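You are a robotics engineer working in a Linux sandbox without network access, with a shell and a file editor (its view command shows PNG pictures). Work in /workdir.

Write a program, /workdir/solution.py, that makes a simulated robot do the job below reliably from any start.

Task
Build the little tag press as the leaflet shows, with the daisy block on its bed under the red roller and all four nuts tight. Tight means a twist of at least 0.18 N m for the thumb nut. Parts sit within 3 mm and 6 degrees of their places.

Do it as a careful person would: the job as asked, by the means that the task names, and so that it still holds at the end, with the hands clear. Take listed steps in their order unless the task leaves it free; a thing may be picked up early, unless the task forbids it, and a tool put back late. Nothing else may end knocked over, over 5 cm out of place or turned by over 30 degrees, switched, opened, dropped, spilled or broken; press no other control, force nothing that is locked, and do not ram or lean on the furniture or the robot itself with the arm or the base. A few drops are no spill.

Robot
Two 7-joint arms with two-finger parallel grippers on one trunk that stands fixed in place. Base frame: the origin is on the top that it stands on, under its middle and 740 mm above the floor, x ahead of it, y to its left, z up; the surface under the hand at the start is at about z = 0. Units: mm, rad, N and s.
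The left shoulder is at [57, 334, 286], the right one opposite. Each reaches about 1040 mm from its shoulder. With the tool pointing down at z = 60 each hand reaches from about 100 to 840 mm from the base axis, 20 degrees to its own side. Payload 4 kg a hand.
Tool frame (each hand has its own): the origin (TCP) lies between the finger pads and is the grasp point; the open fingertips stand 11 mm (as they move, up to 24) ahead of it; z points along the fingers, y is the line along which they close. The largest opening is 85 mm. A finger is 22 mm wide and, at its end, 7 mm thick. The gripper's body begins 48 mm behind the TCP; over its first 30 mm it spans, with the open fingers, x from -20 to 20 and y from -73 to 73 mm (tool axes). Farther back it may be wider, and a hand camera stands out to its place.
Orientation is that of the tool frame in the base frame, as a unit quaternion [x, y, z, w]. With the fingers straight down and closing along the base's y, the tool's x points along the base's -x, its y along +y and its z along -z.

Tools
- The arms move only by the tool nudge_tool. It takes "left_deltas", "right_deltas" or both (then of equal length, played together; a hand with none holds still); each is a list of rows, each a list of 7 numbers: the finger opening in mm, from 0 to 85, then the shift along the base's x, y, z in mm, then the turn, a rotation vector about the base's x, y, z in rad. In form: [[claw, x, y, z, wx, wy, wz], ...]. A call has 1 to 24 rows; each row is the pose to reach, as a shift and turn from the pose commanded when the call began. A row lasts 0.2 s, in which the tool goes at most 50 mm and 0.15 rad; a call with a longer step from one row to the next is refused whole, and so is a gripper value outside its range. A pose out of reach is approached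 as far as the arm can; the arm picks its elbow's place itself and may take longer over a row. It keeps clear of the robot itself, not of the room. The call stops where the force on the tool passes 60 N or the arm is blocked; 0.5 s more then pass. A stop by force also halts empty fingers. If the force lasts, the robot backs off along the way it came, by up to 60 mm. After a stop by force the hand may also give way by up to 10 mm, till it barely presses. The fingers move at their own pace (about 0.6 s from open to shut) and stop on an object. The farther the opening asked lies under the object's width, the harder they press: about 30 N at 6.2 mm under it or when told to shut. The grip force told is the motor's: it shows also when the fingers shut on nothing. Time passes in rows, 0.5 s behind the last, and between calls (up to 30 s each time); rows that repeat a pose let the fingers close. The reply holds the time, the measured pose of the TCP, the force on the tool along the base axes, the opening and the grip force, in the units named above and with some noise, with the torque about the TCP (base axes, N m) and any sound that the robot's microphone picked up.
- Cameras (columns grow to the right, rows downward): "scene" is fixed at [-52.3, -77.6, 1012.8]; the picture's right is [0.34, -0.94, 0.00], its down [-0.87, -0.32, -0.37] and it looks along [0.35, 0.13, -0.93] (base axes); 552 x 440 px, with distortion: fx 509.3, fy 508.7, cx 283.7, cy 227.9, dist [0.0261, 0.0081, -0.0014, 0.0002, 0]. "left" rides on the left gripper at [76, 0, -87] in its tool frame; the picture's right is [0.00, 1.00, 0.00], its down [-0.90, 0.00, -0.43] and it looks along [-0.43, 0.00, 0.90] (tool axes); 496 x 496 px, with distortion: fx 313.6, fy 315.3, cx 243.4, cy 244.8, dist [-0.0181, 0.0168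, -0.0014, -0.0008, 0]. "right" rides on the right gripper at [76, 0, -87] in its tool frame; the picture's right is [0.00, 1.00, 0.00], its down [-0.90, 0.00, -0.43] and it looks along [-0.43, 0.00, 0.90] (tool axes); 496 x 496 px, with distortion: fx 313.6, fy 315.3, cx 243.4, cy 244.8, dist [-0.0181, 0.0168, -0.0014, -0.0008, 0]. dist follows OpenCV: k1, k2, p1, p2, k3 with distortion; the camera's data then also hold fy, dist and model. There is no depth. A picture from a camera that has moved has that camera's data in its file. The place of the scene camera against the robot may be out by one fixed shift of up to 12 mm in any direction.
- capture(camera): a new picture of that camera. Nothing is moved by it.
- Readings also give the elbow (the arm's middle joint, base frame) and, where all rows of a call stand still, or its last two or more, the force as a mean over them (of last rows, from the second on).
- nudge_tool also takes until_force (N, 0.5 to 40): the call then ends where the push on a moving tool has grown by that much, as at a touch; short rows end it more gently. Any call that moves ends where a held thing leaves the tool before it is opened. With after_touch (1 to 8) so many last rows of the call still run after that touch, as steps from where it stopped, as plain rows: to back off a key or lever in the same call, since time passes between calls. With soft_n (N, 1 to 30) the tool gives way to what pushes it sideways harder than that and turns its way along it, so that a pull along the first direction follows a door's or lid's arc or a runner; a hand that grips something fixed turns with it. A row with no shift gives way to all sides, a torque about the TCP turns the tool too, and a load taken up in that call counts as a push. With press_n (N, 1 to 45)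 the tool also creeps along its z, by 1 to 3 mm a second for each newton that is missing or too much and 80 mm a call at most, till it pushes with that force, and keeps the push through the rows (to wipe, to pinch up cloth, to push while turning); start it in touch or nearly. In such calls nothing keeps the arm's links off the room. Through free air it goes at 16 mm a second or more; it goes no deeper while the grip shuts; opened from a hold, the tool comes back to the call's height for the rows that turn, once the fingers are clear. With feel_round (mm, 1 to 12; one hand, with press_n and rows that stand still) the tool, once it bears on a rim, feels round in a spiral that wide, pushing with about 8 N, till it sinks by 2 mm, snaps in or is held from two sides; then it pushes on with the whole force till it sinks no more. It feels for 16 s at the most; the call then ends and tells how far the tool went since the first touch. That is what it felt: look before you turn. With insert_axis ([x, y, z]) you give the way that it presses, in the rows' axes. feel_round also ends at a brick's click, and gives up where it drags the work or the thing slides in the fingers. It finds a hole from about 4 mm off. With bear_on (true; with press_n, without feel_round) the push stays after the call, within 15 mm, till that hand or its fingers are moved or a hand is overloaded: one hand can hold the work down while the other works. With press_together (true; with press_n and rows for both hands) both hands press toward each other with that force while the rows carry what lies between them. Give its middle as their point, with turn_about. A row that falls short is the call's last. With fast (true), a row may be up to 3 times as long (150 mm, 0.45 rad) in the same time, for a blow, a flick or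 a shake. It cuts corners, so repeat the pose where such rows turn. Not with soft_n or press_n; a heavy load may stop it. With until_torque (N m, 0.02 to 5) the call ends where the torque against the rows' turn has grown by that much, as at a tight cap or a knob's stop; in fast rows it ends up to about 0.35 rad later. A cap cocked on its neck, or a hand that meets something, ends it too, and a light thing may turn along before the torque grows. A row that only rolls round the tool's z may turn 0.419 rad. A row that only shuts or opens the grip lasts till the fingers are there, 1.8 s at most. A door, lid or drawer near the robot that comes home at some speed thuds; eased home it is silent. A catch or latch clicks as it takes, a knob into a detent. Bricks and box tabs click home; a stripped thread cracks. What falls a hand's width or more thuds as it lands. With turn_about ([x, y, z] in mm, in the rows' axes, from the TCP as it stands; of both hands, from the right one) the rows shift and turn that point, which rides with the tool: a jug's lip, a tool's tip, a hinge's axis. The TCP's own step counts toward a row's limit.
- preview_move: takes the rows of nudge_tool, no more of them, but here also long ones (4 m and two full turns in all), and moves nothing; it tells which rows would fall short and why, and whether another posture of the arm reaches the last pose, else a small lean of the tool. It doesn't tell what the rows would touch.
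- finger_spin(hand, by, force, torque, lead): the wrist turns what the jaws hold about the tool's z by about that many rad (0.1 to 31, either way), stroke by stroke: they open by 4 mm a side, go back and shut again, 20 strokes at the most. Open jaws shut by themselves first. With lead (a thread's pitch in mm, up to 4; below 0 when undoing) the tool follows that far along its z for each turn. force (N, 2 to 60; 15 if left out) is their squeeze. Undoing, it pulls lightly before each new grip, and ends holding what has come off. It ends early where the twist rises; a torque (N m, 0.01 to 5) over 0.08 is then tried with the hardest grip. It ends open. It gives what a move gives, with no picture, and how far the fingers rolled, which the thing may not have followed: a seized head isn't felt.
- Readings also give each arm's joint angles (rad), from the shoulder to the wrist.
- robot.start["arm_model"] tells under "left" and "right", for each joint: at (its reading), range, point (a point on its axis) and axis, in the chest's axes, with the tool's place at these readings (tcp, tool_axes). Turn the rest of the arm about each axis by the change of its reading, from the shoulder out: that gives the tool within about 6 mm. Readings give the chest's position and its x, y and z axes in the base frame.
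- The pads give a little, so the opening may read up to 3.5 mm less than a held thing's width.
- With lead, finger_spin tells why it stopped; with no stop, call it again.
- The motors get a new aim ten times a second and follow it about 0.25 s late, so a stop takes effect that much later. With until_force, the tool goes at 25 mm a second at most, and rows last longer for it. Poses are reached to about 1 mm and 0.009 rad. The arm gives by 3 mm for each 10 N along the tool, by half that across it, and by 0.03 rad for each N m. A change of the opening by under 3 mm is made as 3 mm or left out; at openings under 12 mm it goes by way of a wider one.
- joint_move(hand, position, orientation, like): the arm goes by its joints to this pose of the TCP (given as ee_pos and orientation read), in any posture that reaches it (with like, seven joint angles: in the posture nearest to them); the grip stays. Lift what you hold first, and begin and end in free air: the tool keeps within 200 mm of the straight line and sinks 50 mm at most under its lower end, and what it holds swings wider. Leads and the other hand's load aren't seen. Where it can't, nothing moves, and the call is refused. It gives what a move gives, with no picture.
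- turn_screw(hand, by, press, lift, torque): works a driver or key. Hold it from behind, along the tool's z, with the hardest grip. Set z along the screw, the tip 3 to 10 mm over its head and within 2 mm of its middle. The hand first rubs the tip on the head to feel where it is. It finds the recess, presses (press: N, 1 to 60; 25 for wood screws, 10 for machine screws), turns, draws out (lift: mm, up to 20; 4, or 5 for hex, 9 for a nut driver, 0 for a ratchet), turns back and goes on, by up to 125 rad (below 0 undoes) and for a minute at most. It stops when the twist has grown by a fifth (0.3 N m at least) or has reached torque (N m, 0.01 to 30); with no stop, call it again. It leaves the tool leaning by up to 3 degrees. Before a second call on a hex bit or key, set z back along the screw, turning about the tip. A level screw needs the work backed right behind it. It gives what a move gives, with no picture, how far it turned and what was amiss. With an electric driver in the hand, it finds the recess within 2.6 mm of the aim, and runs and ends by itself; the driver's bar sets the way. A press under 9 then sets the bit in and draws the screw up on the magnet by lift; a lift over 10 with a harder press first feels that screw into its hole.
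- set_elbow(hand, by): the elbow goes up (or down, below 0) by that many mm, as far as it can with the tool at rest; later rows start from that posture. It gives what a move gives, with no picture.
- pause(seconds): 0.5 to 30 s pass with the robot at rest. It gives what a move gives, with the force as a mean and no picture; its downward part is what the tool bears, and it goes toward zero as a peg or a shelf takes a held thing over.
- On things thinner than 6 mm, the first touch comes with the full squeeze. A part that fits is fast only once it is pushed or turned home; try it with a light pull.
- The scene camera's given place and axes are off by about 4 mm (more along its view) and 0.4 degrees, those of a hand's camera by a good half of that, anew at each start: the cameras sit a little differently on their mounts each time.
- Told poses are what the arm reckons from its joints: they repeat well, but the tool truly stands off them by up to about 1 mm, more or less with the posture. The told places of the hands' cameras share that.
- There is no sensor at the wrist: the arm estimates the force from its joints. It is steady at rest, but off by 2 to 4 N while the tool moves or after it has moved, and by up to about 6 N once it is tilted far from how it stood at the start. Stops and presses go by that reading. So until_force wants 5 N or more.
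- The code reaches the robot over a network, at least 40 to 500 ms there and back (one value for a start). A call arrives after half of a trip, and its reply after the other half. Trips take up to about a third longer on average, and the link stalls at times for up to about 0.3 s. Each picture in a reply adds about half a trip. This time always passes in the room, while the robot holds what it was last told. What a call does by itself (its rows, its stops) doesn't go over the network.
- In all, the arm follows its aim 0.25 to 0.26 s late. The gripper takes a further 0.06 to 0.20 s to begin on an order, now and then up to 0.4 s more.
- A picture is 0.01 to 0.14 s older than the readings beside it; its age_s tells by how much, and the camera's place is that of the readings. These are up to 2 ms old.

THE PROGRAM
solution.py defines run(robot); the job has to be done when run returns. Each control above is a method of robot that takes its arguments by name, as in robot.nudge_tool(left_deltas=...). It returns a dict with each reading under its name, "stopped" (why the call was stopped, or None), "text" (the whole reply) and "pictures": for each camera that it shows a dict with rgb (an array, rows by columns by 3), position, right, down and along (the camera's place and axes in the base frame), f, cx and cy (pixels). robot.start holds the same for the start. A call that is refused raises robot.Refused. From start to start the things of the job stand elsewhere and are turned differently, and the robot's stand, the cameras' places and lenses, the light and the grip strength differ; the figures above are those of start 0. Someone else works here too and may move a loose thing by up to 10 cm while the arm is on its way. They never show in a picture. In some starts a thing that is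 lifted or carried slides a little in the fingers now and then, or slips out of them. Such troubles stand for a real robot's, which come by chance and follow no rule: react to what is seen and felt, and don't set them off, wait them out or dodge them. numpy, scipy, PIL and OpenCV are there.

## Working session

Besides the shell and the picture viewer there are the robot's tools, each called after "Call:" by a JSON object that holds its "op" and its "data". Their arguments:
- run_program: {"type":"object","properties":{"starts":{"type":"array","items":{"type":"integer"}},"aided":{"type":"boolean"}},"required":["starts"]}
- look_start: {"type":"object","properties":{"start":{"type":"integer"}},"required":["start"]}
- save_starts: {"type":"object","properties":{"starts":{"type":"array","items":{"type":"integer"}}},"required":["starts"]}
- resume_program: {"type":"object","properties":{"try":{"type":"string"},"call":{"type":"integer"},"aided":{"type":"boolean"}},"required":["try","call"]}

Start 0 reads:
t: 0.0
left_ee_pos: [465.7, 280.7, 258.6]
left_orientation: [0.0, 1.0, 0.001, 0.0]
left_ft_force: [0.0, 0.0, 0.0]
left_torque: [0.0, 0.0, 0.0]
left_opening: 85.3
left_gripper_force: 0.0
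left_joint angles: [-0.668, 0.588, -1.264, 1.655, 0.578, 1.332, 2.45]
left_elbow: [232.8, 479.1, 639.2]
right_ee_pos: [442.3, -126.0, 300.7]
right_orientation: [0.0, 1.0, 0.0, 0.0]
right_ft_force: [0.0, 0.0, 0.0]
right_torque: [0.0, 0.0, 0.0]
right_opening: 85.3
right_gripper_force: 0.0
right_joint angles: [0.052, 0.377, -0.632, 1.489, 0.225, 1.347, 2.442]
right_elbow: [212.1, -329.2, 678.0]
chest position: [-0.1, 0.1, 285.9]
chest axes: [[1.0, 0.0, 0.0], [0.0, 1.0, 0.0], [0.0, 0.0, 1.0]]
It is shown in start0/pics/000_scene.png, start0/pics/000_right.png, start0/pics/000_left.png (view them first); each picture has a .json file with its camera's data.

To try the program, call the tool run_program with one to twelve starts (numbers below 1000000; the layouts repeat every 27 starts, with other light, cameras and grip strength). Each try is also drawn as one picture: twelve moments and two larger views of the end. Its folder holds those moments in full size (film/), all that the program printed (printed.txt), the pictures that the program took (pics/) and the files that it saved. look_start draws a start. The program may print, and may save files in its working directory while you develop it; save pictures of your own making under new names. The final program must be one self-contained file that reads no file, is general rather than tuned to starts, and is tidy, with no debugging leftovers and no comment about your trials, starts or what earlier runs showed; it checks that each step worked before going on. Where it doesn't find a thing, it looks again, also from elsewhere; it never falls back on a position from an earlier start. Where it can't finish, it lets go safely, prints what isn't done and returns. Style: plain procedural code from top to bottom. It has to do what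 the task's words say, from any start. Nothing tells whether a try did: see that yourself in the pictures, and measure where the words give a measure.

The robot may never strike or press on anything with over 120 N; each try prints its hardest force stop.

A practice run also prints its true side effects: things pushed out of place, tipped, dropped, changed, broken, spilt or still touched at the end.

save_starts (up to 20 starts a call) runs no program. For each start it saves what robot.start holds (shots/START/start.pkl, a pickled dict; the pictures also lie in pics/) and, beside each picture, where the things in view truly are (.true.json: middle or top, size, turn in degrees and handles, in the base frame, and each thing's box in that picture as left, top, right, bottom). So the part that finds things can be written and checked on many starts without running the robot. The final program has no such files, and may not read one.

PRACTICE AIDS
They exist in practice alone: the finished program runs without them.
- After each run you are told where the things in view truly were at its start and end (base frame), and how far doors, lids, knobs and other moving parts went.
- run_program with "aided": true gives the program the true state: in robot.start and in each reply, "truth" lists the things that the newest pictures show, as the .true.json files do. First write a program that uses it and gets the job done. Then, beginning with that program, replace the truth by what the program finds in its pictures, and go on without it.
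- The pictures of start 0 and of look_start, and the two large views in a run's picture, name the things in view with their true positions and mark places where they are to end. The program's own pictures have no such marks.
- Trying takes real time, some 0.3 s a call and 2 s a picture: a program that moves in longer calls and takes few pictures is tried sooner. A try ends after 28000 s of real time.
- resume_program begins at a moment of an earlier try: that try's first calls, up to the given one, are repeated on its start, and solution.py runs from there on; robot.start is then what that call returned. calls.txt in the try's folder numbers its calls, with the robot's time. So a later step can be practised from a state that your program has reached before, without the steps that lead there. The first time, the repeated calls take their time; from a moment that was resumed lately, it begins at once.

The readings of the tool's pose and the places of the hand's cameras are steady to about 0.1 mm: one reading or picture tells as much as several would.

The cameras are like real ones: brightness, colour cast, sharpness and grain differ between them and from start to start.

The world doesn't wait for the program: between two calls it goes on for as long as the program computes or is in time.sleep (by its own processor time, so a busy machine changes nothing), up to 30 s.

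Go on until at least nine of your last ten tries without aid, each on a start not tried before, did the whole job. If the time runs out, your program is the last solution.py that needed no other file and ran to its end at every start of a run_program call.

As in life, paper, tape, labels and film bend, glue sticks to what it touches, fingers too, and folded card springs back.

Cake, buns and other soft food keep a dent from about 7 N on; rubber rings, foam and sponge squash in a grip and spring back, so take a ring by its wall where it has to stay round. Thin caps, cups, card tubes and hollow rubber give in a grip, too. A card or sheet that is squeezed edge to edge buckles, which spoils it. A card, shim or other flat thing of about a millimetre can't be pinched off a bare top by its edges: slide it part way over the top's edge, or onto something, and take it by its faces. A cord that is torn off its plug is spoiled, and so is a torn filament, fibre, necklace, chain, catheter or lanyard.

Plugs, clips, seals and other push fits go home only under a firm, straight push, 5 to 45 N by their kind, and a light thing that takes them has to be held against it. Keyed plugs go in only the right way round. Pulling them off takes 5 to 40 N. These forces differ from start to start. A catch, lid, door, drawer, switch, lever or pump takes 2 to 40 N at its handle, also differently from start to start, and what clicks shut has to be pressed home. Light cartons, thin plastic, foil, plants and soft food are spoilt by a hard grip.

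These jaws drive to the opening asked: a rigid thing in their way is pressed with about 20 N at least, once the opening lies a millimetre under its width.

```bash
cd /workdir; ls -laR . | head -60; cat start0/pics/*.json; nproc; free -g; python3 -V
```

```text
.:
total 16
drwxr-xr-x  4 agent agent 4096 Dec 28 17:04 .
drwxr-xr-x 22 root  root  4096 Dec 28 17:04 ..
drwxr-xr-x  2 agent agent 4096 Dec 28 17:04 pics
drwxr-xr-x  3 agent agent 4096 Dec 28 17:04 start0

./pics:
total 8
drwxr-xr-x 2 agent agent 4096 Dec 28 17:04 .
drwxr-xr-x 4 agent agent 4096 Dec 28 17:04 ..

./start0:
total 12
drwxr-xr-x 3 agent agent 4096 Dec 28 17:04 .
drwxr-xr-x 4 agent agent 4096 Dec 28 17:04 ..
drwxr-xr-x 2 agent agent 4096 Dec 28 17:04 pics

./start0/pics:
total 1004
drwxr-xr-x 2 agent agent   4096 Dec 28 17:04 .
drwxr-xr-x 3 agent agent   4096 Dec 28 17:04 ..
-rw-r--r-- 1 agent agent    271 Jan  1  1970 000_left.json
-rw-r--r-- 1 agent agent 317311 Jan  1  1970 000_left.png
-rw-r--r-- 1 agent agent    275 Jan  1  1970 000_right.json
-rw-r--r-- 1 agent agent 321759 Jan  1  1970 000_right.png
-rw-r--r-- 1 agent agent    274 Jan  1  1970 000_scene.json
-rw-r--r-- 1 agent agent 363390 Jan  1  1970 000_scene.png
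{"position": [389.6, 280.9, 344.6], "right": [-0.0011, 1.0, 0.0006], "down": [0.9015, 0.0007, 0.4327], "along": [0.4327, 0.001, -0.9015], "f": 313.6, "cx": 243.4, "cy": 244.8, "fy": 315.3, "dist": [-0.0181, 0.0168, -0.0014, -0.0008, 0], "model": "radial", "age_s": 0.041}{"position": [367.0, -125.8, 387.4], "right": [-0.0004, 1.0, -0.0006], "down": [0.9018, 0.0006, 0.4322], "along": [0.4322, -0.0004, -0.9018], "f": 313.6, "cx": 243.4, "cy": 244.8, "fy": 315.3, "dist": [-0.0181, 0.0168, -0.0014, -0.0008, 0], "model": "radial", "age_s": 0.024}{"position": [-52.3, -77.6, 1012.8], "right": [0.3438, -0.9391, 0.0], "down": [-0.8725, -0.3194, -0.3697], "along": [0.3471, 0.1271, -0.9292], "f": 509.3, "cx": 283.7, "cy": 227.9, "fy": 508.7, "dist": [0.0261, 0.0081, -0.0014, 0.0002, 0], "model": "radial", "age_s": 0.065}2
               total        used        free      shared  buff/cache   available
Mem:               3           0           3           0           0           3
Swap:              0           0           0
Python 3.13.15
```

View /workdir/start0/pics/000_scene.png

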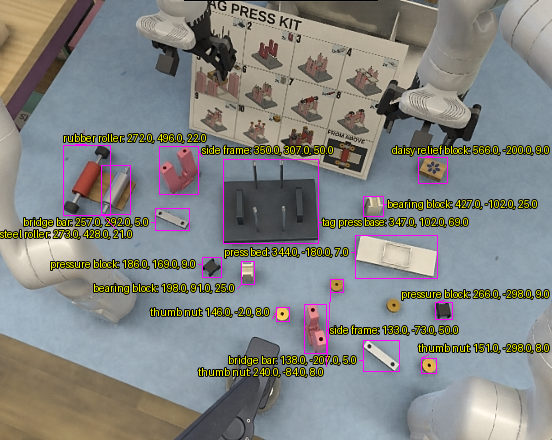

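View /workdir/start0/pics/000_right.png

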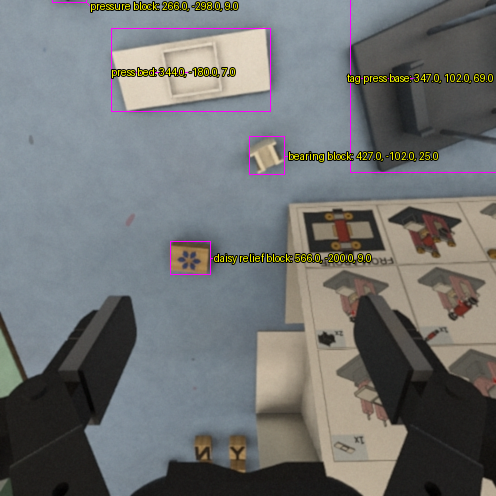

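View /workdir/start0/pics/000_left.png

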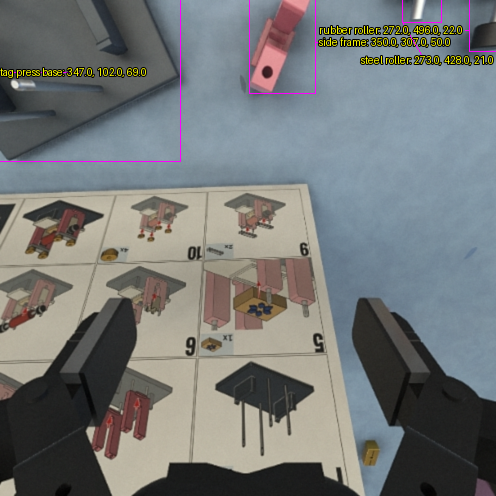

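Call:
{"op": "save_starts", "data": {"starts": [0,1,2,3,4,5,6,7,8,9,10,11,12,13,14,15,16,17,18,19]}}

```text
shots/0: start.pkl, pics/000_scene.true.json, pics/000_right.true.json, pics/000_left.true.json
shots/1: start.pkl, pics/000_scene.true.json, pics/000_right.true.json, pics/000_left.true.json
shots/2: start.pkl, pics/000_scene.true.json, pics/000_right.true.json, pics/000_left.true.json
shots/3: start.pkl, pics/000_scene.true.json, pics/000_right.true.json, pics/000_left.true.json
shots/4: start.pkl, pics/000_scene.true.json, pics/000_right.true.json, pics/000_left.true.json
shots/5: start.pkl, pics/000_scene.true.json, pics/000_right.true.json, pics/000_left.true.json
shots/6: start.pkl, pics/000_scene.true.json, pics/000_right.true.json, pics/000_left.true.json
shots/7: start.pkl, pics/000_scene.true.json, pics/000_right.true.json, pics/000_left.true.json
shots/8: start.pkl, pics/000_scene.true.json, pics/000_right.true.json, pics/000_left.true.json
shots/9: start.pkl, pics/000_scene.true.json, pics/000_right.true.json, pics/000_left.true.json
shots/10: start.pkl, pics/000_scene.true.json, pics/000_right.true.json, pics/000_left.true.json
shots/11: start.pkl, pics/000_scene.true.json, pics/000_right.true.json, pics/000_left.true.json
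shots/12: start.pkl, pics/000_scene.true.json, pics/000_right.true.json, pics/000_left.true.json
shots/13: start.pkl, pics/000_scene.true.json, pics/000_right.true.json, pics/000_left.true.json
shots/14: start.pkl, pics/000_scene.true.json, pics/000_right.true.json, pics/000_left.true.json
shots/15: start.pkl, pics/000_scene.true.json, pics/000_right.true.json, pics/000_left.true.json
shots/16: start.pkl, pics/000_scene.true.json, pics/000_right.true.json, pics/000_left.true.json
shots/17: start.pkl, pics/000_scene.true.json, pics/000_right.true.json, pics/000_left.true.json
shots/18: start.pkl, pics/000_scene.true.json, pics/000_right.true.json, pics/000_left.true.json
shots/19: start.pkl, pics/000_scene.true.json, pics/000_right.true.json, pics/000_left.true.json
```

```bash
cd /workdir; ls -R shots | head -40; cat shots/0/pics/*scene*.true.json; python3 -c "
import pickle
d=pickle.load(open('shots/0/start.pkl','rb'))
for k,v in d.items():
    if k!='pictures': print(k,v)
for k,v in d['pictures'].items(): print(k,{a:b for a,b in v.items() if a!='rgb'})
"; pip list 2>/dev/null
```

```text
shots:
0
1
10
11
12
13
14
15
16
17
18
19
2
3
4
5
6
7
8
9

shots/0:
pics
start.pkl

shots/0/pics:
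000_left.json
000_left.png
000_left.true.json
000_right.json
000_right.png
000_right.true.json
000_scene.json
000_scene.png
000_scene.true.json

shots/1:
pics
start.pkl
{"time_s": 0.0, "things": [{"name": "tag press base", "centre": [347.0, 102.0, 69.0], "size": [200.0, 140.0, 138.0], "yaw": 113.0, "tilt": 0, "foot_top_z": [0.0, 138.0], "box": [223, 159, 318, 243]}, {"name": "side frame", "centre": [350.0, 307.0, 50.0], "size": [74.0, 28.0, 100.0], "yaw": -23.0, "tilt": 0, "foot_top_z": [0.0, 100.0], "box": [159, 146, 198, 194]}, {"name": "bearing block", "centre": [198.0, 91.0, 25.0], "size": [30.0, 22.0, 50.0], "yaw": -158.0, "tilt": 0, "foot_top_z": [0.0, 51.0], "box": [241, 261, 254, 284]}, {"name": "pressure block", "centre": [186.0, 169.0, 9.0], "size": [30.0, 22.0, 19.0], "yaw": -26.0, "tilt": 0, "foot_top_z": [0.0, 19.0], "box": [202, 257, 221, 277]}, {"name": "bridge bar", "centre": [257.0, 292.0, 5.0], "size": [74.0, 16.0, 10.0], "yaw": 86.0, "tilt": 0, "foot_top_z": [0.0, 10.0], "box": [155, 208, 189, 230]}, {"name": "side frame", "centre": [133.0, -73.0, 50.0], "size": [74.0, 28.0, 100.0], "yaw": 35.0, "tilt": 0, "foot_top_z": [0.0, 100.0], "box": [304, 304, 326, 353]}, {"name": "bearing block", "centre": [427.0, -102.0, 25.0], "size": [30.0, 22.0, 50.0], "yaw": -63.0, "tilt": 0, "foot_top_z": [0.0, 51.0], "box": [363, 196, 383, 216]}, {"name": "pressure block", "centre": [266.0, -298.0, 9.0], "size": [30.0, 22.0, 19.0], "yaw": 25.0, "tilt": 0, "foot_top_z": [0.0, 19.0], "box": [435, 302, 452, 319]}, {"name": "bridge bar", "centre": [138.0, -207.0, 5.0], "size": [74.0, 16.0, 10.0], "yaw": 72.0, "tilt": 0, "foot_top_z": [0.0, 10.0], "box": [363, 340, 399, 371]}, {"name": "steel roller", "centre": [273.0, 428.0, 21.0], "size": [29.0, 29.0, 116.0], "yaw": -89.0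, "tilt": 90, "foot_top_z": [6.0, 35.0], "box": [101, 165, 130, 214]}, {"name": "rubber roller", "centre": [272.0, 496.0, 22.0], "size": [31.0, 31.0, 160.0], "yaw": -89.0, "tilt": 90, "foot_top_z": [6.0, 37.0], "box": [63, 145, 110, 215]}, {"name": "press bed", "centre": [344.0, -180.0, 7.0], "size": [160.0, 56.0, 14.0], "yaw": -83.0, "tilt": 0, "foot_top_z": [0.0, 14.0], "box": [355, 235, 437, 278]}, {"name": "daisy relief block", "centre": [566.0, -200.0, 9.0], "size": [50.0, 38.0, 18.0], "yaw": 84.0, "tilt": 0, "foot_top_z": [0.0, 18.0], "box": [418, 157, 447, 183]}, {"name": "thumb nut", "centre": [240.0, -84.0, 8.0], "size": [26.0, 26.0, 15.0], "yaw": 52.0, "tilt": 0, "foot_top_z": [0.0, 15.0], "box": [330, 279, 343, 292]}, {"name": "thumb nut", "centre": [146.0, -2.0, 8.0], "size": [26.0, 26.0, 15.0], "yaw": -93.0, "tilt": 0, "foot_top_z": [0.0, 15.0], "box": [276, 307, 289, 321]}, {"name": "thumb nut", "centre": [151.0, -298.0, 8.0], "size": [26.0, 26.0, 15.0], "yaw": -28.0, "tilt": 0, "foot_top_z": [0.0, 15.0], "box": [421, 358, 436, 373]}]}stopped None
text t: 0.0
left_ee_pos: [465.7, 280.7, 258.6]
left_orientation: [0.0, 1.0, 0.001, 0.0]
left_ft_force: [0.0, 0.0, 0.0]
left_torque: [0.0, 0.0, 0.0]
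left_opening: 85.3
left_gripper_force: 0.0
left_joint angles: [-0.668, 0.588, -1.264, 1.655, 0.578, 1.332, 2.45]
left_elbow: [232.8, 479.1, 639.2]
right_ee_pos: [442.3, -126.0, 300.7]
right_orientation: [0.0, 1.0, 0.0, 0.0]
right_ft_force: [0.0, 0.0, 0.0]
right_torque: [0.0, 0.0, 0.0]
right_opening: 85.3
right_gripper_force: 0.0
right_joint angles: [0.052, 0.377, -0.632, 1.489, 0.225, 1.347, 2.442]
right_elbow: [212.1, -329.2, 678.0]
chest position: [-0.1, 0.1, 285.9]
chest axes: [[1.0, 0.0, 0.0], [0.0, 1.0, 0.0], [0.0, 0.0, 1.0]]
t 0.0
left_ee_pos [465.7, 280.7, 258.6]
left_orientation [0.0, 1.0, 0.001, 0.0]
left_ft_force [0.0, 0.0, 0.0]
left_torque [0.0, 0.0, 0.0]
left_opening 85.3
left_gripper_force 0.0
left_joint angles [-0.668, 0.588, -1.264, 1.655, 0.578, 1.332, 2.45]
left_elbow [232.8, 479.1, 639.2]
right_ee_pos [442.3, -126.0, 300.7]
right_orientation [0.0, 1.0, 0.0, 0.0]
right_ft_force [0.0, 0.0, 0.0]
right_torque [0.0, 0.0, 0.0]
right_opening 85.3
right_gripper_force 0.0
right_joint angles [0.052, 0.377, -0.632, 1.489, 0.225, 1.347, 2.442]
right_elbow [212.1, -329.2, 678.0]
chest position [-0.1, 0.1, 285.9]
chest axes [[1.0, 0.0, 0.0], [0.0, 1.0, 0.0], [0.0, 0.0, 1.0]]
arm_model {'left': {'at': [-0.66916, 0.588, -1.26327, 1.65527, 0.57735, 1.33151, 2.45079], 'range': [[-3.05433, 3.05433], [-2.19911, 2.19911], [-3.05433, 3.05433], [0.03491, 2.53073], [-3.05433, 3.05433], [-2.04204, 2.04204], [-3.05433, 3.05433]], 'point': [[60.0, 330.0, -128.3], [56.7, 334.2, 0.0], [144.2, 411.6, 175.1], [233.0, 479.4, 353.5], [386.4, 345.9, 307.4], [465.7, 280.2, 282.2], [465.7, 280.4, 114.7]], 'axis': [[0.0, 0.0, -1.0], [-0.6204, 0.7843, 0.0], [0.4351, 0.3442, 0.832], [0.4342, 0.7293, -0.5287], [0.7492, -0.6182, -0.2375], [0.6368, 0.771, 0.0018], [0.0008, 0.0017, -1.0]], 'slides':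 [False, False, False, False, False, False, False], 'tcp': [465.8, 280.6, -27.3], 'tool_axes': [[-1.0, -0.0005, -0.0008], [-0.0005, 1.0, 0.0017], [0.0008, 0.0017, -1.0]]}, 'right': {'at': [0.05236, 0.37734, -0.63111, 1.48929, 0.22497, 1.34792, 2.44154], 'range': [[-3.05433, 3.05433], [-2.19911, 2.19911], [-3.05433, 3.05433], [0.03491, 2.53073], [-3.05433, 3.05433], [-2.04204, 2.04204], [-3.05433, 3.05433]], 'point': [[60.0, -330.0, -128.3], [60.3, -335.4, 0.0], [138.0, -337.7, 195.6], [211.7, -328.7, 392.6], [363.5, -192.8, 347.9], [442.4, -126.2, 324.5], [442.3, -126.0, 157.1]], 'axis': [[0.0, 0.0, 1.0], [-0.0524, 0.9986, 0.0], [-0.368, -0.0193, -0.9296], [-0.59, 0.7776, 0.2174], [-0.7462, -0.628, 0.2208], [-0.6439, 0.7651, -0.0001], [-0.0003, -0.0001, 1.0]], 'slides': [False, False, False, False, False, False, False], 'tcp': [442.4, -126.0, 15.0], 'tool_axes': [[-1.0, 0.0005, -0.0003], [0.0005, 1.0, 0.0001], [0.0003, 0.0001, -1.0]]}}
scene {'position': array([ -52.3,  -77.6, 1012.8]), 'right': array([ 0.3438, -0.9391,  0.    ]), 'down': array([-0.8725, -0.3194, -0.3697]), 'along': array([ 0.3471,  0.1271, -0.9292]), 'f': 509.3, 'cx': 283.7, 'cy': 227.9, 'fy': 508.7, 'dist': array([ 0.0261,  0.0081, -0.0014,  0.0002,  0.    ]), 'model': 'radial', 'age_s': 0.065}
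right {'position': array([ 367. , -125.8,  387.4]), 'right': array([-4.e-04,  1.e+00, -6.e-04]), 'down': array([9.018e-01, 6.000e-04, 4.322e-01]), 'along': array([ 4.322e-01, -4.000e-04, -9.018e-01]), 'f': 313.6, 'cx': 243.4, 'cy': 244.8, 'fy': 315.3, 'dist': array([-0.0181,  0.0168, -0.0014, -0.0008,  0.    ]), 'model': 'radial', 'age_s': 0.024}
left {'position': array([389.6, 280.9, 344.6]), 'right': array([-1.1e-03,  1.0e+00,  6.0e-04]), 'down': array([9.015e-01, 7.000e-04, 4.327e-01]), 'along': array([ 0.4327,  0.001 , -0.9015]), 'f': 313.6, 'cx': 243.4, 'cy': 244.8, 'fy': 315.3, 'dist': array([-0.0181,  0.0168, -0.0014, -0.0008,  0.    ]), 'model': 'radial', 'age_s': 0.041}
```

Call:
{"op": "save_starts", "data": {"starts": [20,21,22,23,24,25,26,27,28,29,30,31,32,33,34,35,36,37,38,39]}}

```text
shots/20: start.pkl, pics/000_scene.true.json, pics/000_right.true.json, pics/000_left.true.json
shots/21: start.pkl, pics/000_scene.true.json, pics/000_right.true.json, pics/000_left.true.json
shots/22: start.pkl, pics/000_scene.true.json, pics/000_right.true.json, pics/000_left.true.json
shots/23: start.pkl, pics/000_scene.true.json, pics/000_right.true.json, pics/000_left.true.json
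shots/24: start.pkl, pics/000_scene.true.json, pics/000_right.true.json, pics/000_left.true.json
shots/25: start.pkl, pics/000_scene.true.json, pics/000_right.true.json, pics/000_left.true.json
shots/26: start.pkl, pics/000_scene.true.json, pics/000_right.true.json, pics/000_left.true.json
shots/27: start.pkl, pics/000_scene.true.json, pics/000_right.true.json, pics/000_left.true.json
shots/28: start.pkl, pics/000_scene.true.json, pics/000_right.true.json, pics/000_left.true.json
shots/29: start.pkl, pics/000_scene.true.json, pics/000_right.true.json, pics/000_left.true.json
shots/30: start.pkl, pics/000_scene.true.json, pics/000_right.true.json, pics/000_left.true.json
shots/31: start.pkl, pics/000_scene.true.json, pics/000_right.true.json, pics/000_left.true.json
shots/32: start.pkl, pics/000_scene.true.json, pics/000_right.true.json, pics/000_left.true.json
shots/33: start.pkl, pics/000_scene.true.json, pics/000_right.true.json, pics/000_left.true.json
shots/34: start.pkl, pics/000_scene.true.json, pics/000_right.true.json, pics/000_left.true.json
shots/35: start.pkl, pics/000_scene.true.json, pics/000_right.true.json, pics/000_left.true.json
shots/36: start.pkl, pics/000_scene.true.json, pics/000_right.true.json, pics/000_left.true.json
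shots/37: start.pkl, pics/000_scene.true.json, pics/000_right.true.json, pics/000_left.true.json
shots/38: start.pkl, pics/000_scene.true.json, pics/000_right.true.json, pics/000_left.true.json
shots/39: start.pkl, pics/000_scene.true.json, pics/000_right.true.json, pics/000_left.true.json
```

```bash
cd /workdir; mkdir -p v; python3 -c "
import cv2,numpy as np
print(cv2.__version__, np.__version__)
import scipy; print(scipy.__version__)
for g in range(5):
    ims=[cv2.imread(f'shots/{i}/pics/000_scene.png') for i in range(g*6,g*6+6)]
    m=np.vstack([np.hstack(ims[:3]),np.hstack(ims[3:])])
    cv2.imwrite(f'v/m{g}.png',m)
im=cv2.imread('shots/0/pics/000_scene.png')
cv2.imwrite('v/s0.png',cv2.resize(im,None,fx=3,fy=3,interpolation=cv2.INTER_CUBIC))
"; python3 -m pip list 2>/dev/null; which gcc cc g++
```

```text
4.12.0 2.3.5
1.16.1which: no gcc in (/usr/local/sbin:/usr/local/bin:/usr/sbin:/usr/bin:/sbin:/bin)
which: no cc in (/usr/local/sbin:/usr/local/bin:/usr/sbin:/usr/bin:/sbin:/bin)
which: no g++ in (/usr/local/sbin:/usr/local/bin:/usr/sbin:/usr/bin:/sbin:/bin)
```

View /workdir/v/s0.png

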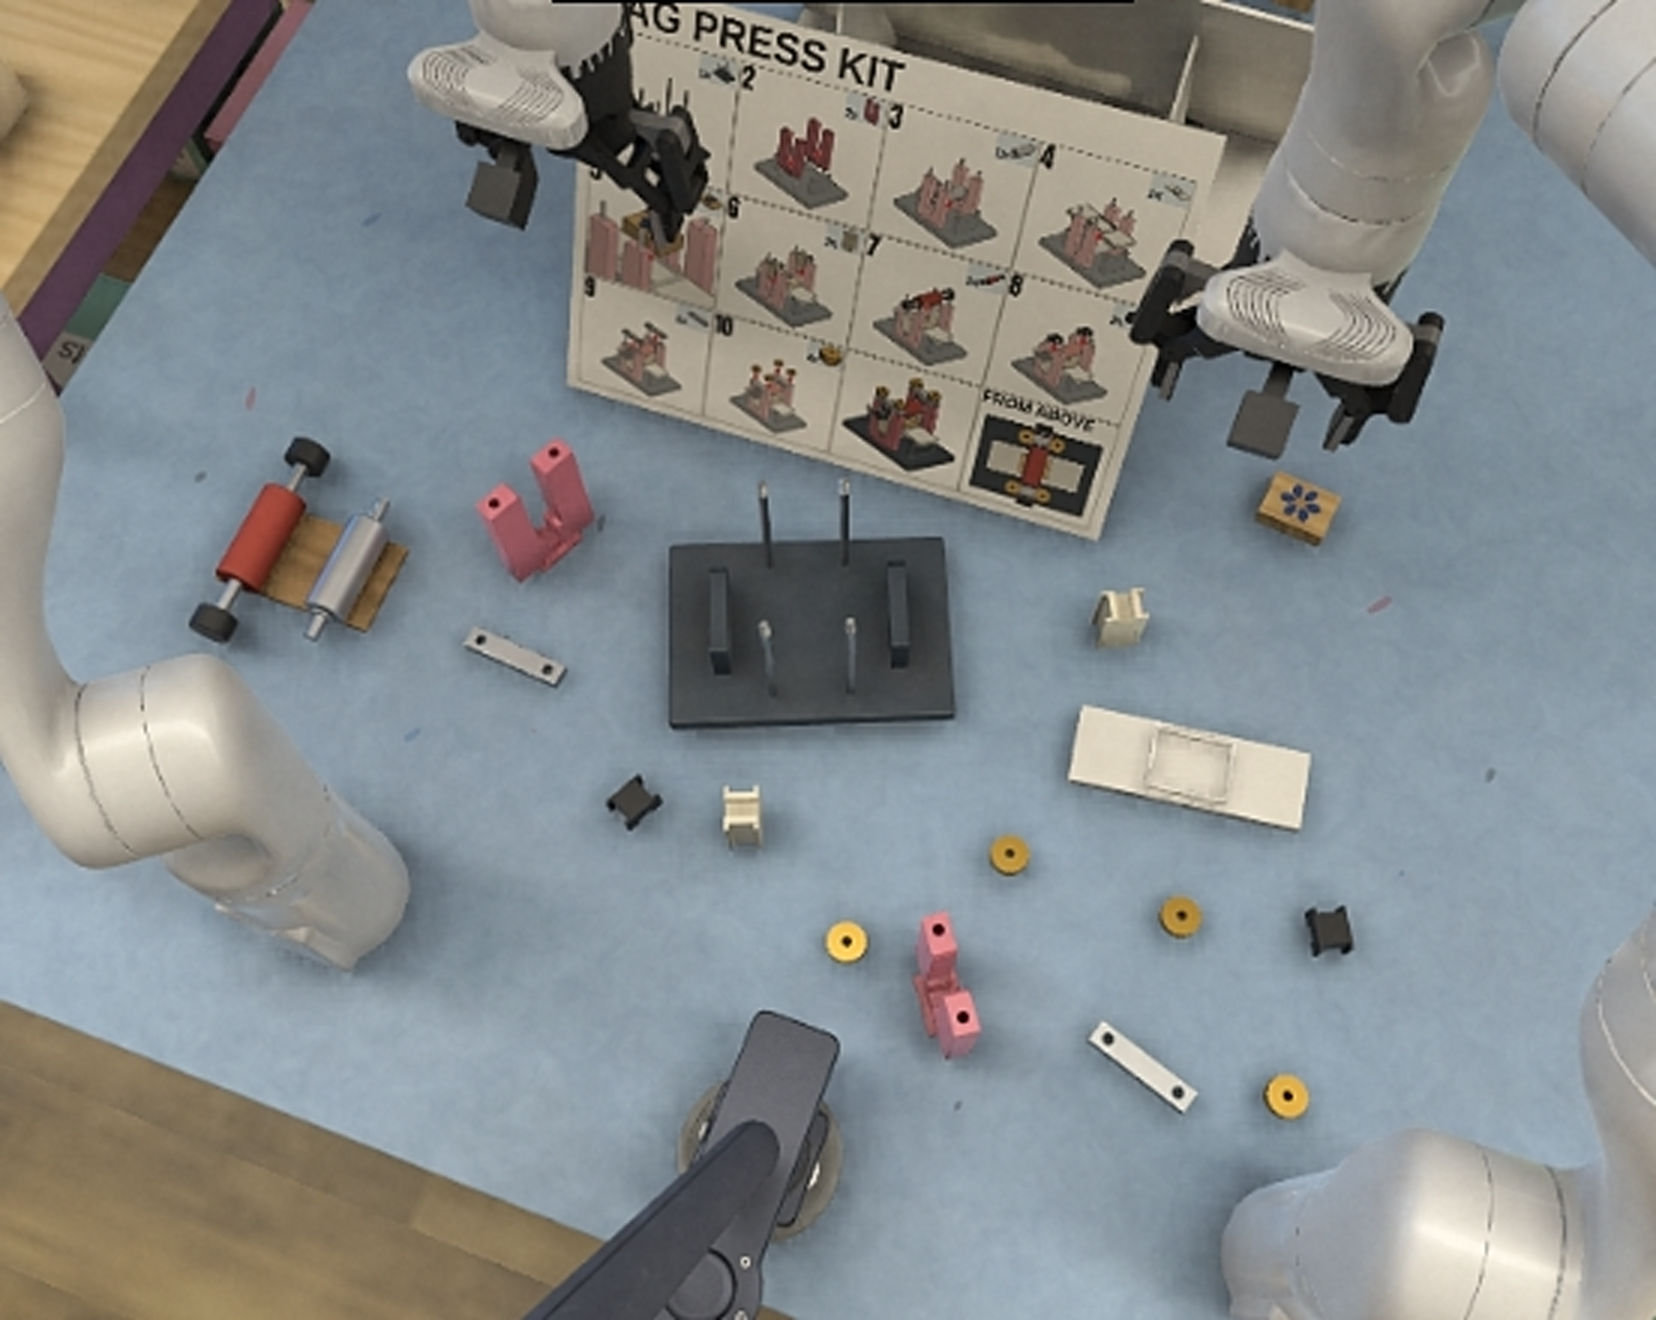

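View /workdir/v/m0.png

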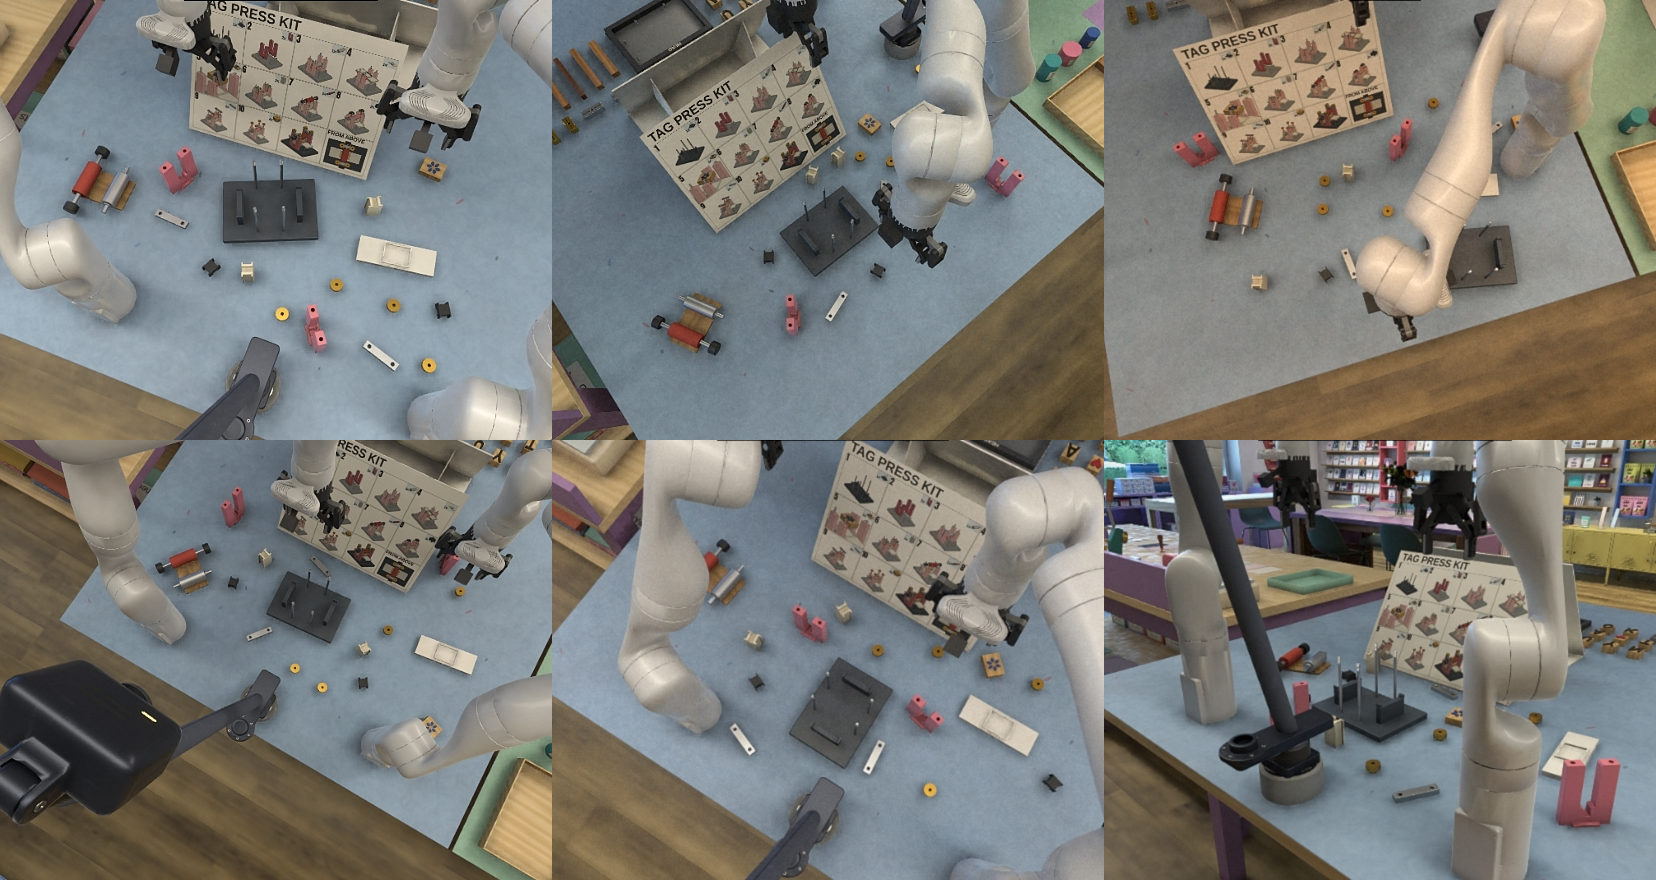

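View /workdir/v/m1.png

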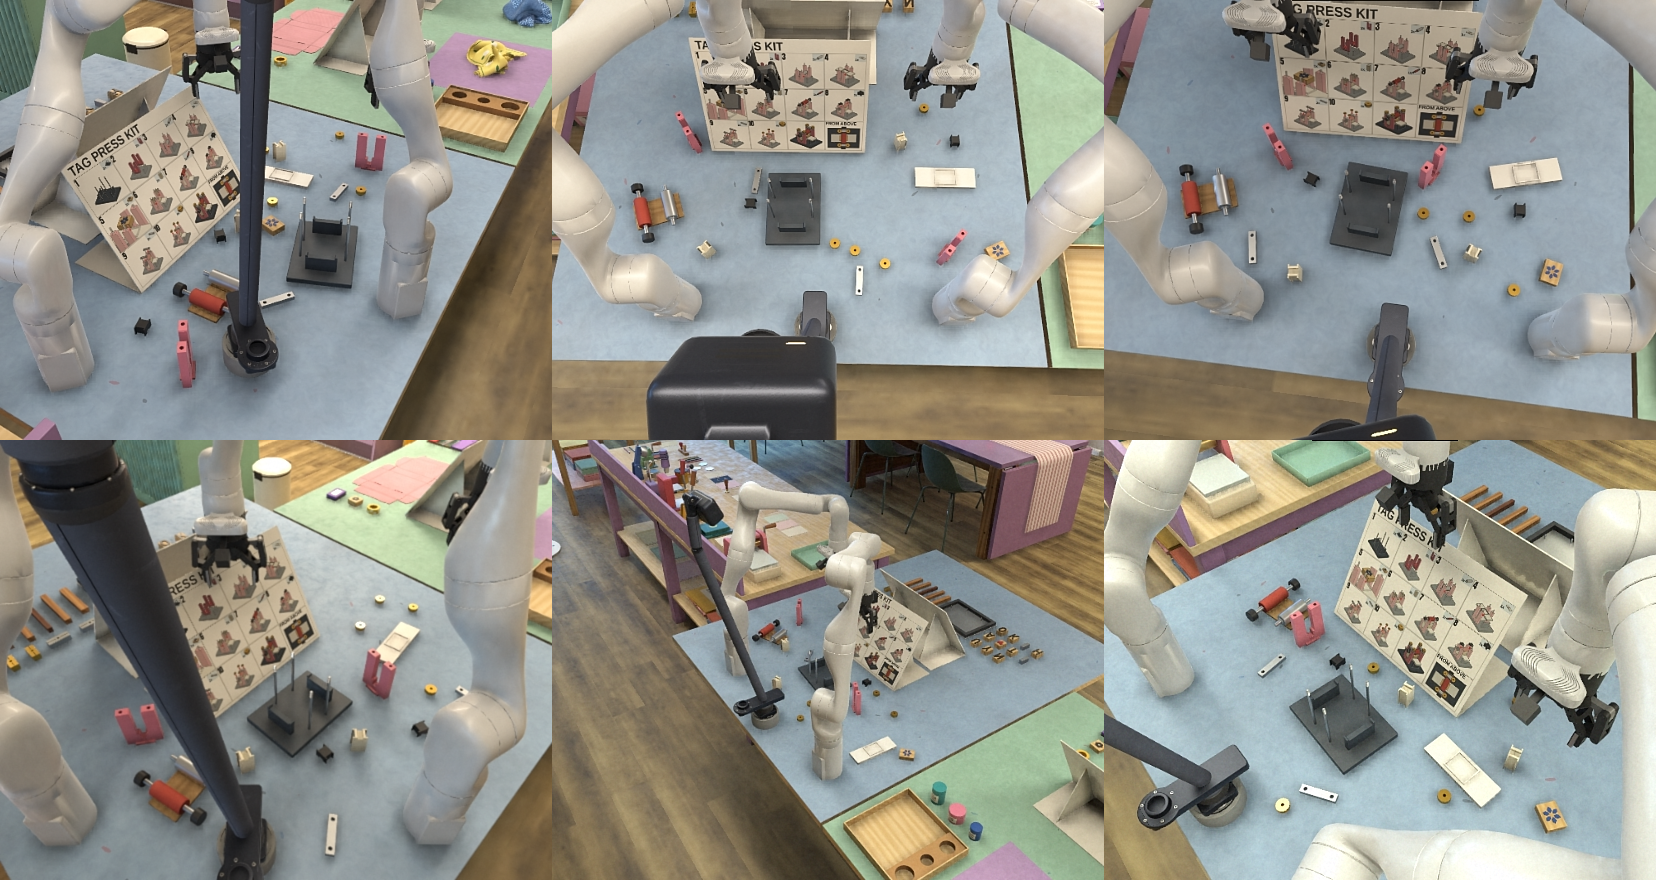

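```bash
cd /workdir; python3 -c "
import pickle,json,numpy as np
np.set_printoptions(suppress=True,linewidth=200)
for i in range(30):
    d=pickle.load(open(f'shots/{i}/start.pkl','rb'))
    p=d['pictures']['scene']
    am=d['arm_model']
    print(i,'L',d['left_ee_pos'],d['left_orientation'],'R',d['right_ee_pos'],d['right_orientation'],'ch',d['chest position'],d['chest axes'][0],'sh',am['left']['point'][0],am['right']['point'][0],'cam',p['position'],p['rgb'].shape,p['f'],d['pictures']['left']['rgb'].shape,d['pictures']['left']['f'],d['pictures']['right']['f'])
"
```

```text
0 L [465.7, 280.7, 258.6] [0.0, 1.0, 0.001, 0.0] R [442.3, -126.0, 300.7] [0.0, 1.0, 0.0, 0.0] ch [-0.1, 0.1, 285.9] [1.0, 0.0, 0.0] sh [60.0, 330.0, -128.3] [60.0, -330.0, -128.3] cam [ -52.3  -77.6 1012.8] (440, 552, 3) 509.3 (496, 496, 3) 313.6 313.6
1 L [478.8, 484.7, 327.8] [-0.001, 1.0, 0.001, 0.002] R [371.7, 59.6, 328.0] [-0.001, 1.0, 0.001, 0.002] ch [-0.0, 0.1, 285.9] [1.0, -0.0002, 0.0] sh [60.0, 330.0, -128.3] [60.0, -330.0, -128.3] cam [ 722.1  599.4 1089.3] (440, 552, 3) 468.5 (496, 496, 3) 313.6 313.6
2 L [461.0, 593.2, 248.1] [0.0, 1.0, 0.0, 0.0] R [375.1, 28.7, 324.4] [0.0, 1.0, 0.0, 0.0] ch [-0.2, -0.0, 285.7] [1.0, -0.0002, 0.0] sh [60.0, 330.0, -128.3] [60.0, -330.0, -128.3] cam [ 492.   676.1 1120.9] (440, 552, 3) 475.4 (496, 496, 3) 313.6 313.6
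3 L [368.4, 76.5, 325.3] [0.0, 1.0, 0.0, 0.0] R [478.3, -258.1, 244.7] [0.0, 1.0, 0.0, 0.0] ch [-0.2, -0.1, 285.7] [1.0, 0.0, 0.0] sh [60.0, 330.0, -128.3] [60.0, -330.0, -128.3] cam [ -51.3 -118.3 1125.8] (440, 552, 3) 412.5 (496, 496, 3) 313.6 313.6
4 L [498.4, 447.4, 278.5] [0.0, 1.0, 0.0, 0.001] R [371.7, -57.3, 349.7] [0.0, 1.0, 0.0, 0.0] ch [-0.3, -0.0, 285.8] [1.0, 0.0, 0.0] sh [60.0, 330.0, -128.3] [60.0, -330.0, -128.3] cam [  21.7  -38.9 1122.3] (440, 552, 3) 525.1 (496, 496, 3) 313.6 313.6
5 L [390.5, 428.7, 345.3] [0.0, 1.0, 0.001, 0.0] R [375.9, -18.6, 331.8] [0.0, 1.0, 0.0, 0.0] ch [-0.0, -0.1, 286.0] [1.0, 0.0, 0.0] sh [60.0, 330.0, -128.3] [60.0, -330.0, -128.3] cam [-425.  -586.5  497.9] (440, 552, 3) 532.1 (496, 496, 3) 313.6 313.6
6 L [541.0, -55.4, 280.8] [0.0, 1.0, 0.0, 0.001] R [436.6, -450.6, 254.6] [0.0, 1.0, 0.0, 0.001] ch [-0.2, 0.0, 285.9] [1.0, 0.0, 0.0] sh [60.0, 330.0, -128.3] [60.0, -330.0, -128.3] cam [-730.7  133.3  923.4] (440, 552, 3) 603.6 (496, 496, 3) 313.6 313.6
7 L [437.2, 142.5, 322.0] [0.0, 1.0, 0.0, 0.0] R [478.9, -257.1, 271.8] [0.0, 1.0, 0.001, 0.0] ch [0.0, 0.0, 285.7] [1.0, 0.0, 0.0] sh [60.0, 330.0, -128.3] [60.0, -330.0, -128.3] cam [-101.   -56.3 1119.9] (440, 552, 3) 452.2 (496, 496, 3) 313.6 313.6
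8 L [478.9, 256.9, 309.0] [0.0, 1.0, 0.0, 0.0] R [445.8, -112.5, 298.0] [0.0, 1.0, 0.0, 0.0] ch [-0.1, 0.1, 285.7] [1.0, 0.0, 0.0] sh [60.0, 330.0, -128.3] [60.0, -330.0, -128.3] cam [ -61.    -4.9 1098.4] (440, 552, 3) 505.6 (496, 496, 3) 313.6 313.6
9 L [457.7, 42.6, 258.5] [0.001, 1.0, 0.0, 0.0] R [454.8, -432.0, 339.7] [0.0, 1.0, -0.001, 0.001] ch [-0.1, -0.1, 285.7] [1.0, 0.0, 0.0] sh [60.0, 330.0, -128.3] [60.0, -330.0, -128.3] cam [-311.9  -64.4  797.1] (440, 552, 3) 442.1 (496, 496, 3) 313.6 313.6
10 L [482.9, 248.9, 308.2] [0.0, 1.0, 0.0, 0.0] R [369.4, -72.7, 325.0] [0.001, 1.0, 0.001, 0.001] ch [0.1, -0.0, 285.7] [1.0, 0.0, 0.0] sh [60.0, 330.0, -128.3] [60.0, -330.0, -128.3] cam [ -694.6 -1494.5  1496.1] (440, 552, 3) 603.6 (496, 496, 3) 313.6 313.6
11 L [541.3, 50.8, 331.7] [0.0, 1.0, 0.0, 0.0] R [412.9, -353.5, 308.9] [0.0, 1.0, 0.0, 0.001] ch [0.0, -0.0, 285.8] [1.0, 0.0, 0.0] sh [60.0, 330.0, -128.3] [60.0, -330.0, -128.3] cam [   1.6 -490.2  896.4] (440, 552, 3) 488.6 (496, 496, 3) 313.6 313.6
12 L [543.2, 8.9, 315.3] [0.0, 1.0, 0.0, 0.0] R [515.2, -518.3, 273.5] [0.0, 1.0, 0.0, 0.0] ch [-0.1, -0.1, 285.7] [1.0, 0.0, 0.0] sh [60.0, 330.0, -128.3] [60.0, -330.0, -128.3] cam [  12.    57.2 1011.7] (440, 552, 3) 564.5 (496, 496, 3) 313.6 313.6
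13 L [444.7, 312.3, 297.9] [0.0, 1.0, 0.0, 0.001] R [536.1, -88.0, 265.3] [0.0, 1.0, 0.0, 0.0] ch [-0.1, 0.1, 285.8] [1.0, 0.0, 0.0] sh [60.0, 330.0, -128.3] [60.0, -330.0, -128.3] cam [ -56.2  116.9 1034. ] (440, 552, 3) 547.2 (496, 496, 3) 313.6 313.6
14 L [422.0, 183.0, 266.8] [0.0, 1.0, 0.0, 0.0] R [493.4, -228.3, 259.1] [-0.001, 1.0, -0.001, 0.0] ch [0.2, -0.0, 285.8] [1.0, 0.0, 0.0] sh [60.0, 330.0, -128.3] [60.0, -330.0, -128.3] cam [ -21.6  -97.5 1138.3] (440, 552, 3) 561.8 (496, 496, 3) 313.6 313.6
15 L [470.4, 562.0, 291.6] [0.0, 1.0, 0.0, 0.0] R [376.4, 3.3, 296.5] [0.001, 1.0, 0.0, 0.0] ch [-0.2, -0.1, 285.9] [1.0, -0.0002, 0.0] sh [60.0, 330.0, -128.3] [60.0, -330.0, -128.3] cam [ 704.6  504.2 1069.8] (440, 552, 3) 530.6 (496, 496, 3) 313.6 313.6
16 L [482.5, 249.3, 293.1] [0.0, 1.0, 0.0, -0.001] R [438.6, -137.4, 348.4] [0.0, 1.0, 0.0, 0.0] ch [0.2, 0.0, 285.8] [1.0, 0.0, 0.0] sh [60.0, 330.0, -128.3] [60.0, -330.0, -128.3] cam [ -28.9  -52.2 1040.9] (440, 552, 3) 501.8 (496, 496, 3) 313.6 313.6
17 L [366.9, 83.6, 330.9] [0.0, 1.0, 0.0, 0.0] R [484.8, -245.6, 321.0] [0.0, 1.0, 0.0, 0.001] ch [0.2, -0.0, 285.8] [1.0, 0.0, 0.0] sh [60.0, 330.0, -128.3] [60.0, -330.0, -128.3] cam [ -48.8 -135.6 1066.4] (440, 552, 3) 562.8 (496, 496, 3) 313.6 313.6
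18 L [445.5, 113.8, 295.8] [-0.001, 1.0, 0.0, 0.0] R [455.0, -297.8, 254.5] [0.001, 1.0, 0.0, 0.001] ch [-0.0, -0.1, 286.0] [1.0, 0.0, 0.0] sh [60.0, 330.0, -128.3] [60.0, -330.0, -128.3] cam [   3.4  -62.3 1109.6] (440, 552, 3) 490.5 (496, 496, 3) 313.6 313.6
19 L [485.2, 244.7, 319.5] [0.0, 1.0, 0.0, 0.0] R [443.6, -120.7, 276.1] [-0.002, 1.0, 0.0, 0.001] ch [-0.1, -0.2, 285.9] [1.0, 0.0, 0.0] sh [60.0, 330.0, -128.3] [60.0, -330.0, -128.3] cam [-371.6  942.8 1095.4] (440, 552, 3) 603.6 (496, 496, 3) 313.6 313.6
20 L [538.3, 74.0, 323.7] [0.0, 1.0, 0.0, 0.0] R [449.4, -306.0, 268.2] [0.0, 1.0, 0.0, 0.001] ch [0.0, 0.1, 285.8] [1.0, 0.0, 0.0] sh [60.0, 330.0, -128.3] [60.0, -330.0, -128.3] cam [-295.  -653.6 1153.8] (440, 552, 3) 603.6 (496, 496, 3) 313.6 313.6
21 L [543.7, 1.9, 321.2] [0.0, 1.0, 0.0, 0.001] R [434.9, -451.6, 339.0] [0.0, 1.0, 0.0, 0.001] ch [0.0, -0.0, 285.7] [1.0, -0.0002, 0.0] sh [60.0, 330.0, -128.3] [60.0, -330.0, -128.3] cam [  296.1 -1034.3   689.1] (440, 552, 3) 585.2 (496, 496, 3) 313.6 313.6
22 L [423.3, 486.9, 295.8] [0.0, 1.0, 0.0, 0.0] R [374.9, 18.6, 348.7] [-0.002, 1.0, 0.001, 0.001] ch [-0.1, -0.0, 285.6] [1.0, -0.0002, 0.0] sh [60.0, 330.0, -128.3] [60.0, -330.0, -128.3] cam [ 648.4  620.7 1114.8] (440, 552, 3) 416.1 (496, 496, 3) 313.6 313.6
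23 L [440.4, 132.3, 311.3] [0.001, 1.0, 0.0, 0.001] R [496.6, -220.9, 291.9] [0.0, 1.0, 0.0, 0.0] ch [0.1, 0.1, 285.7] [1.0, 0.0, 0.0] sh [60.0, 330.0, -128.3] [60.0, -330.0, -128.3] cam [-147.1 -786.5 1045.2] (440, 552, 3) 603.6 (496, 496, 3) 313.6 313.6
24 L [371.2, -60.0, 336.0] [0.0, 1.0, -0.001, 0.0] R [398.2, -444.8, 306.7] [0.0, 1.0, 0.0, 0.0] ch [-0.1, 0.2, 285.7] [1.0, 0.0, 0.0] sh [60.0, 330.0, -128.3] [60.0, -330.0, -128.3] cam [ -696.3 -1327.8  1150.8] (440, 552, 3) 603.6 (496, 496, 3) 313.6 313.6
25 L [539.7, -63.8, 303.3] [0.001, 1.0, -0.001, 0.001] R [407.7, -622.0, 320.3] [0.001, 1.0, 0.001, 0.0] ch [-0.1, 0.0, 285.8] [1.0, -0.0002, 0.0] sh [60.0, 330.0, -128.3] [60.0, -330.0, -128.3] cam [ 260.1 -962.6  856.5] (440, 552, 3) 551.0 (496, 496, 3) 313.6 313.6
26 L [441.7, 126.6, 263.1] [0.0, 1.0, 0.0, 0.0] R [382.9, -255.6, 351.4] [0.001, 1.0, 0.0, 0.001] ch [0.1, 0.2, 285.8] [1.0, 0.0, 0.0] sh [60.0, 330.0, -128.3] [60.0, -330.0, -128.3] cam [-314.1  937.2 1480.7] (440, 552, 3) 603.6 (496, 496, 3) 313.6 313.6
27 L [457.9, 292.8, 291.7] [0.0, 1.0, 0.0, 0.001] R [442.3, -126.6, 335.5] [0.0, 1.0, 0.001, 0.001] ch [0.1, -0.1, 285.7] [1.0, 0.0, 0.0] sh [60.0, 330.0, -128.3] [60.0, -330.0, -128.3] cam [  28.6 -160.9 1017.6] (440, 552, 3) 456.6 (496, 496, 3) 313.6 313.6
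28 L [460.0, 595.5, 265.7] [0.0, 1.0, 0.0, 0.0] R [373.2, 46.9, 305.7] [0.001, 1.0, 0.0, 0.0] ch [0.0, -0.1, 285.8] [1.0, -0.0002, 0.0] sh [60.0, 330.0, -128.3] [60.0, -330.0, -128.3] cam [ 564.4  584.2 1131. ] (440, 552, 3) 514.9 (496, 496, 3) 313.6 313.6
29 L [404.6, 541.7, 279.2] [0.0, 1.0, -0.001, 0.0] R [370.9, 63.8, 288.7] [0.0, 1.0, 0.001, 0.0] ch [-0.0, 0.0, 285.7] [1.0, -0.0002, 0.0] sh [60.0, 330.0, -128.3] [60.0, -330.0, -128.3] cam [ 518.7  814.1 1460.6] (440, 552, 3) 603.6 (496, 496, 3) 313.6 313.6
```

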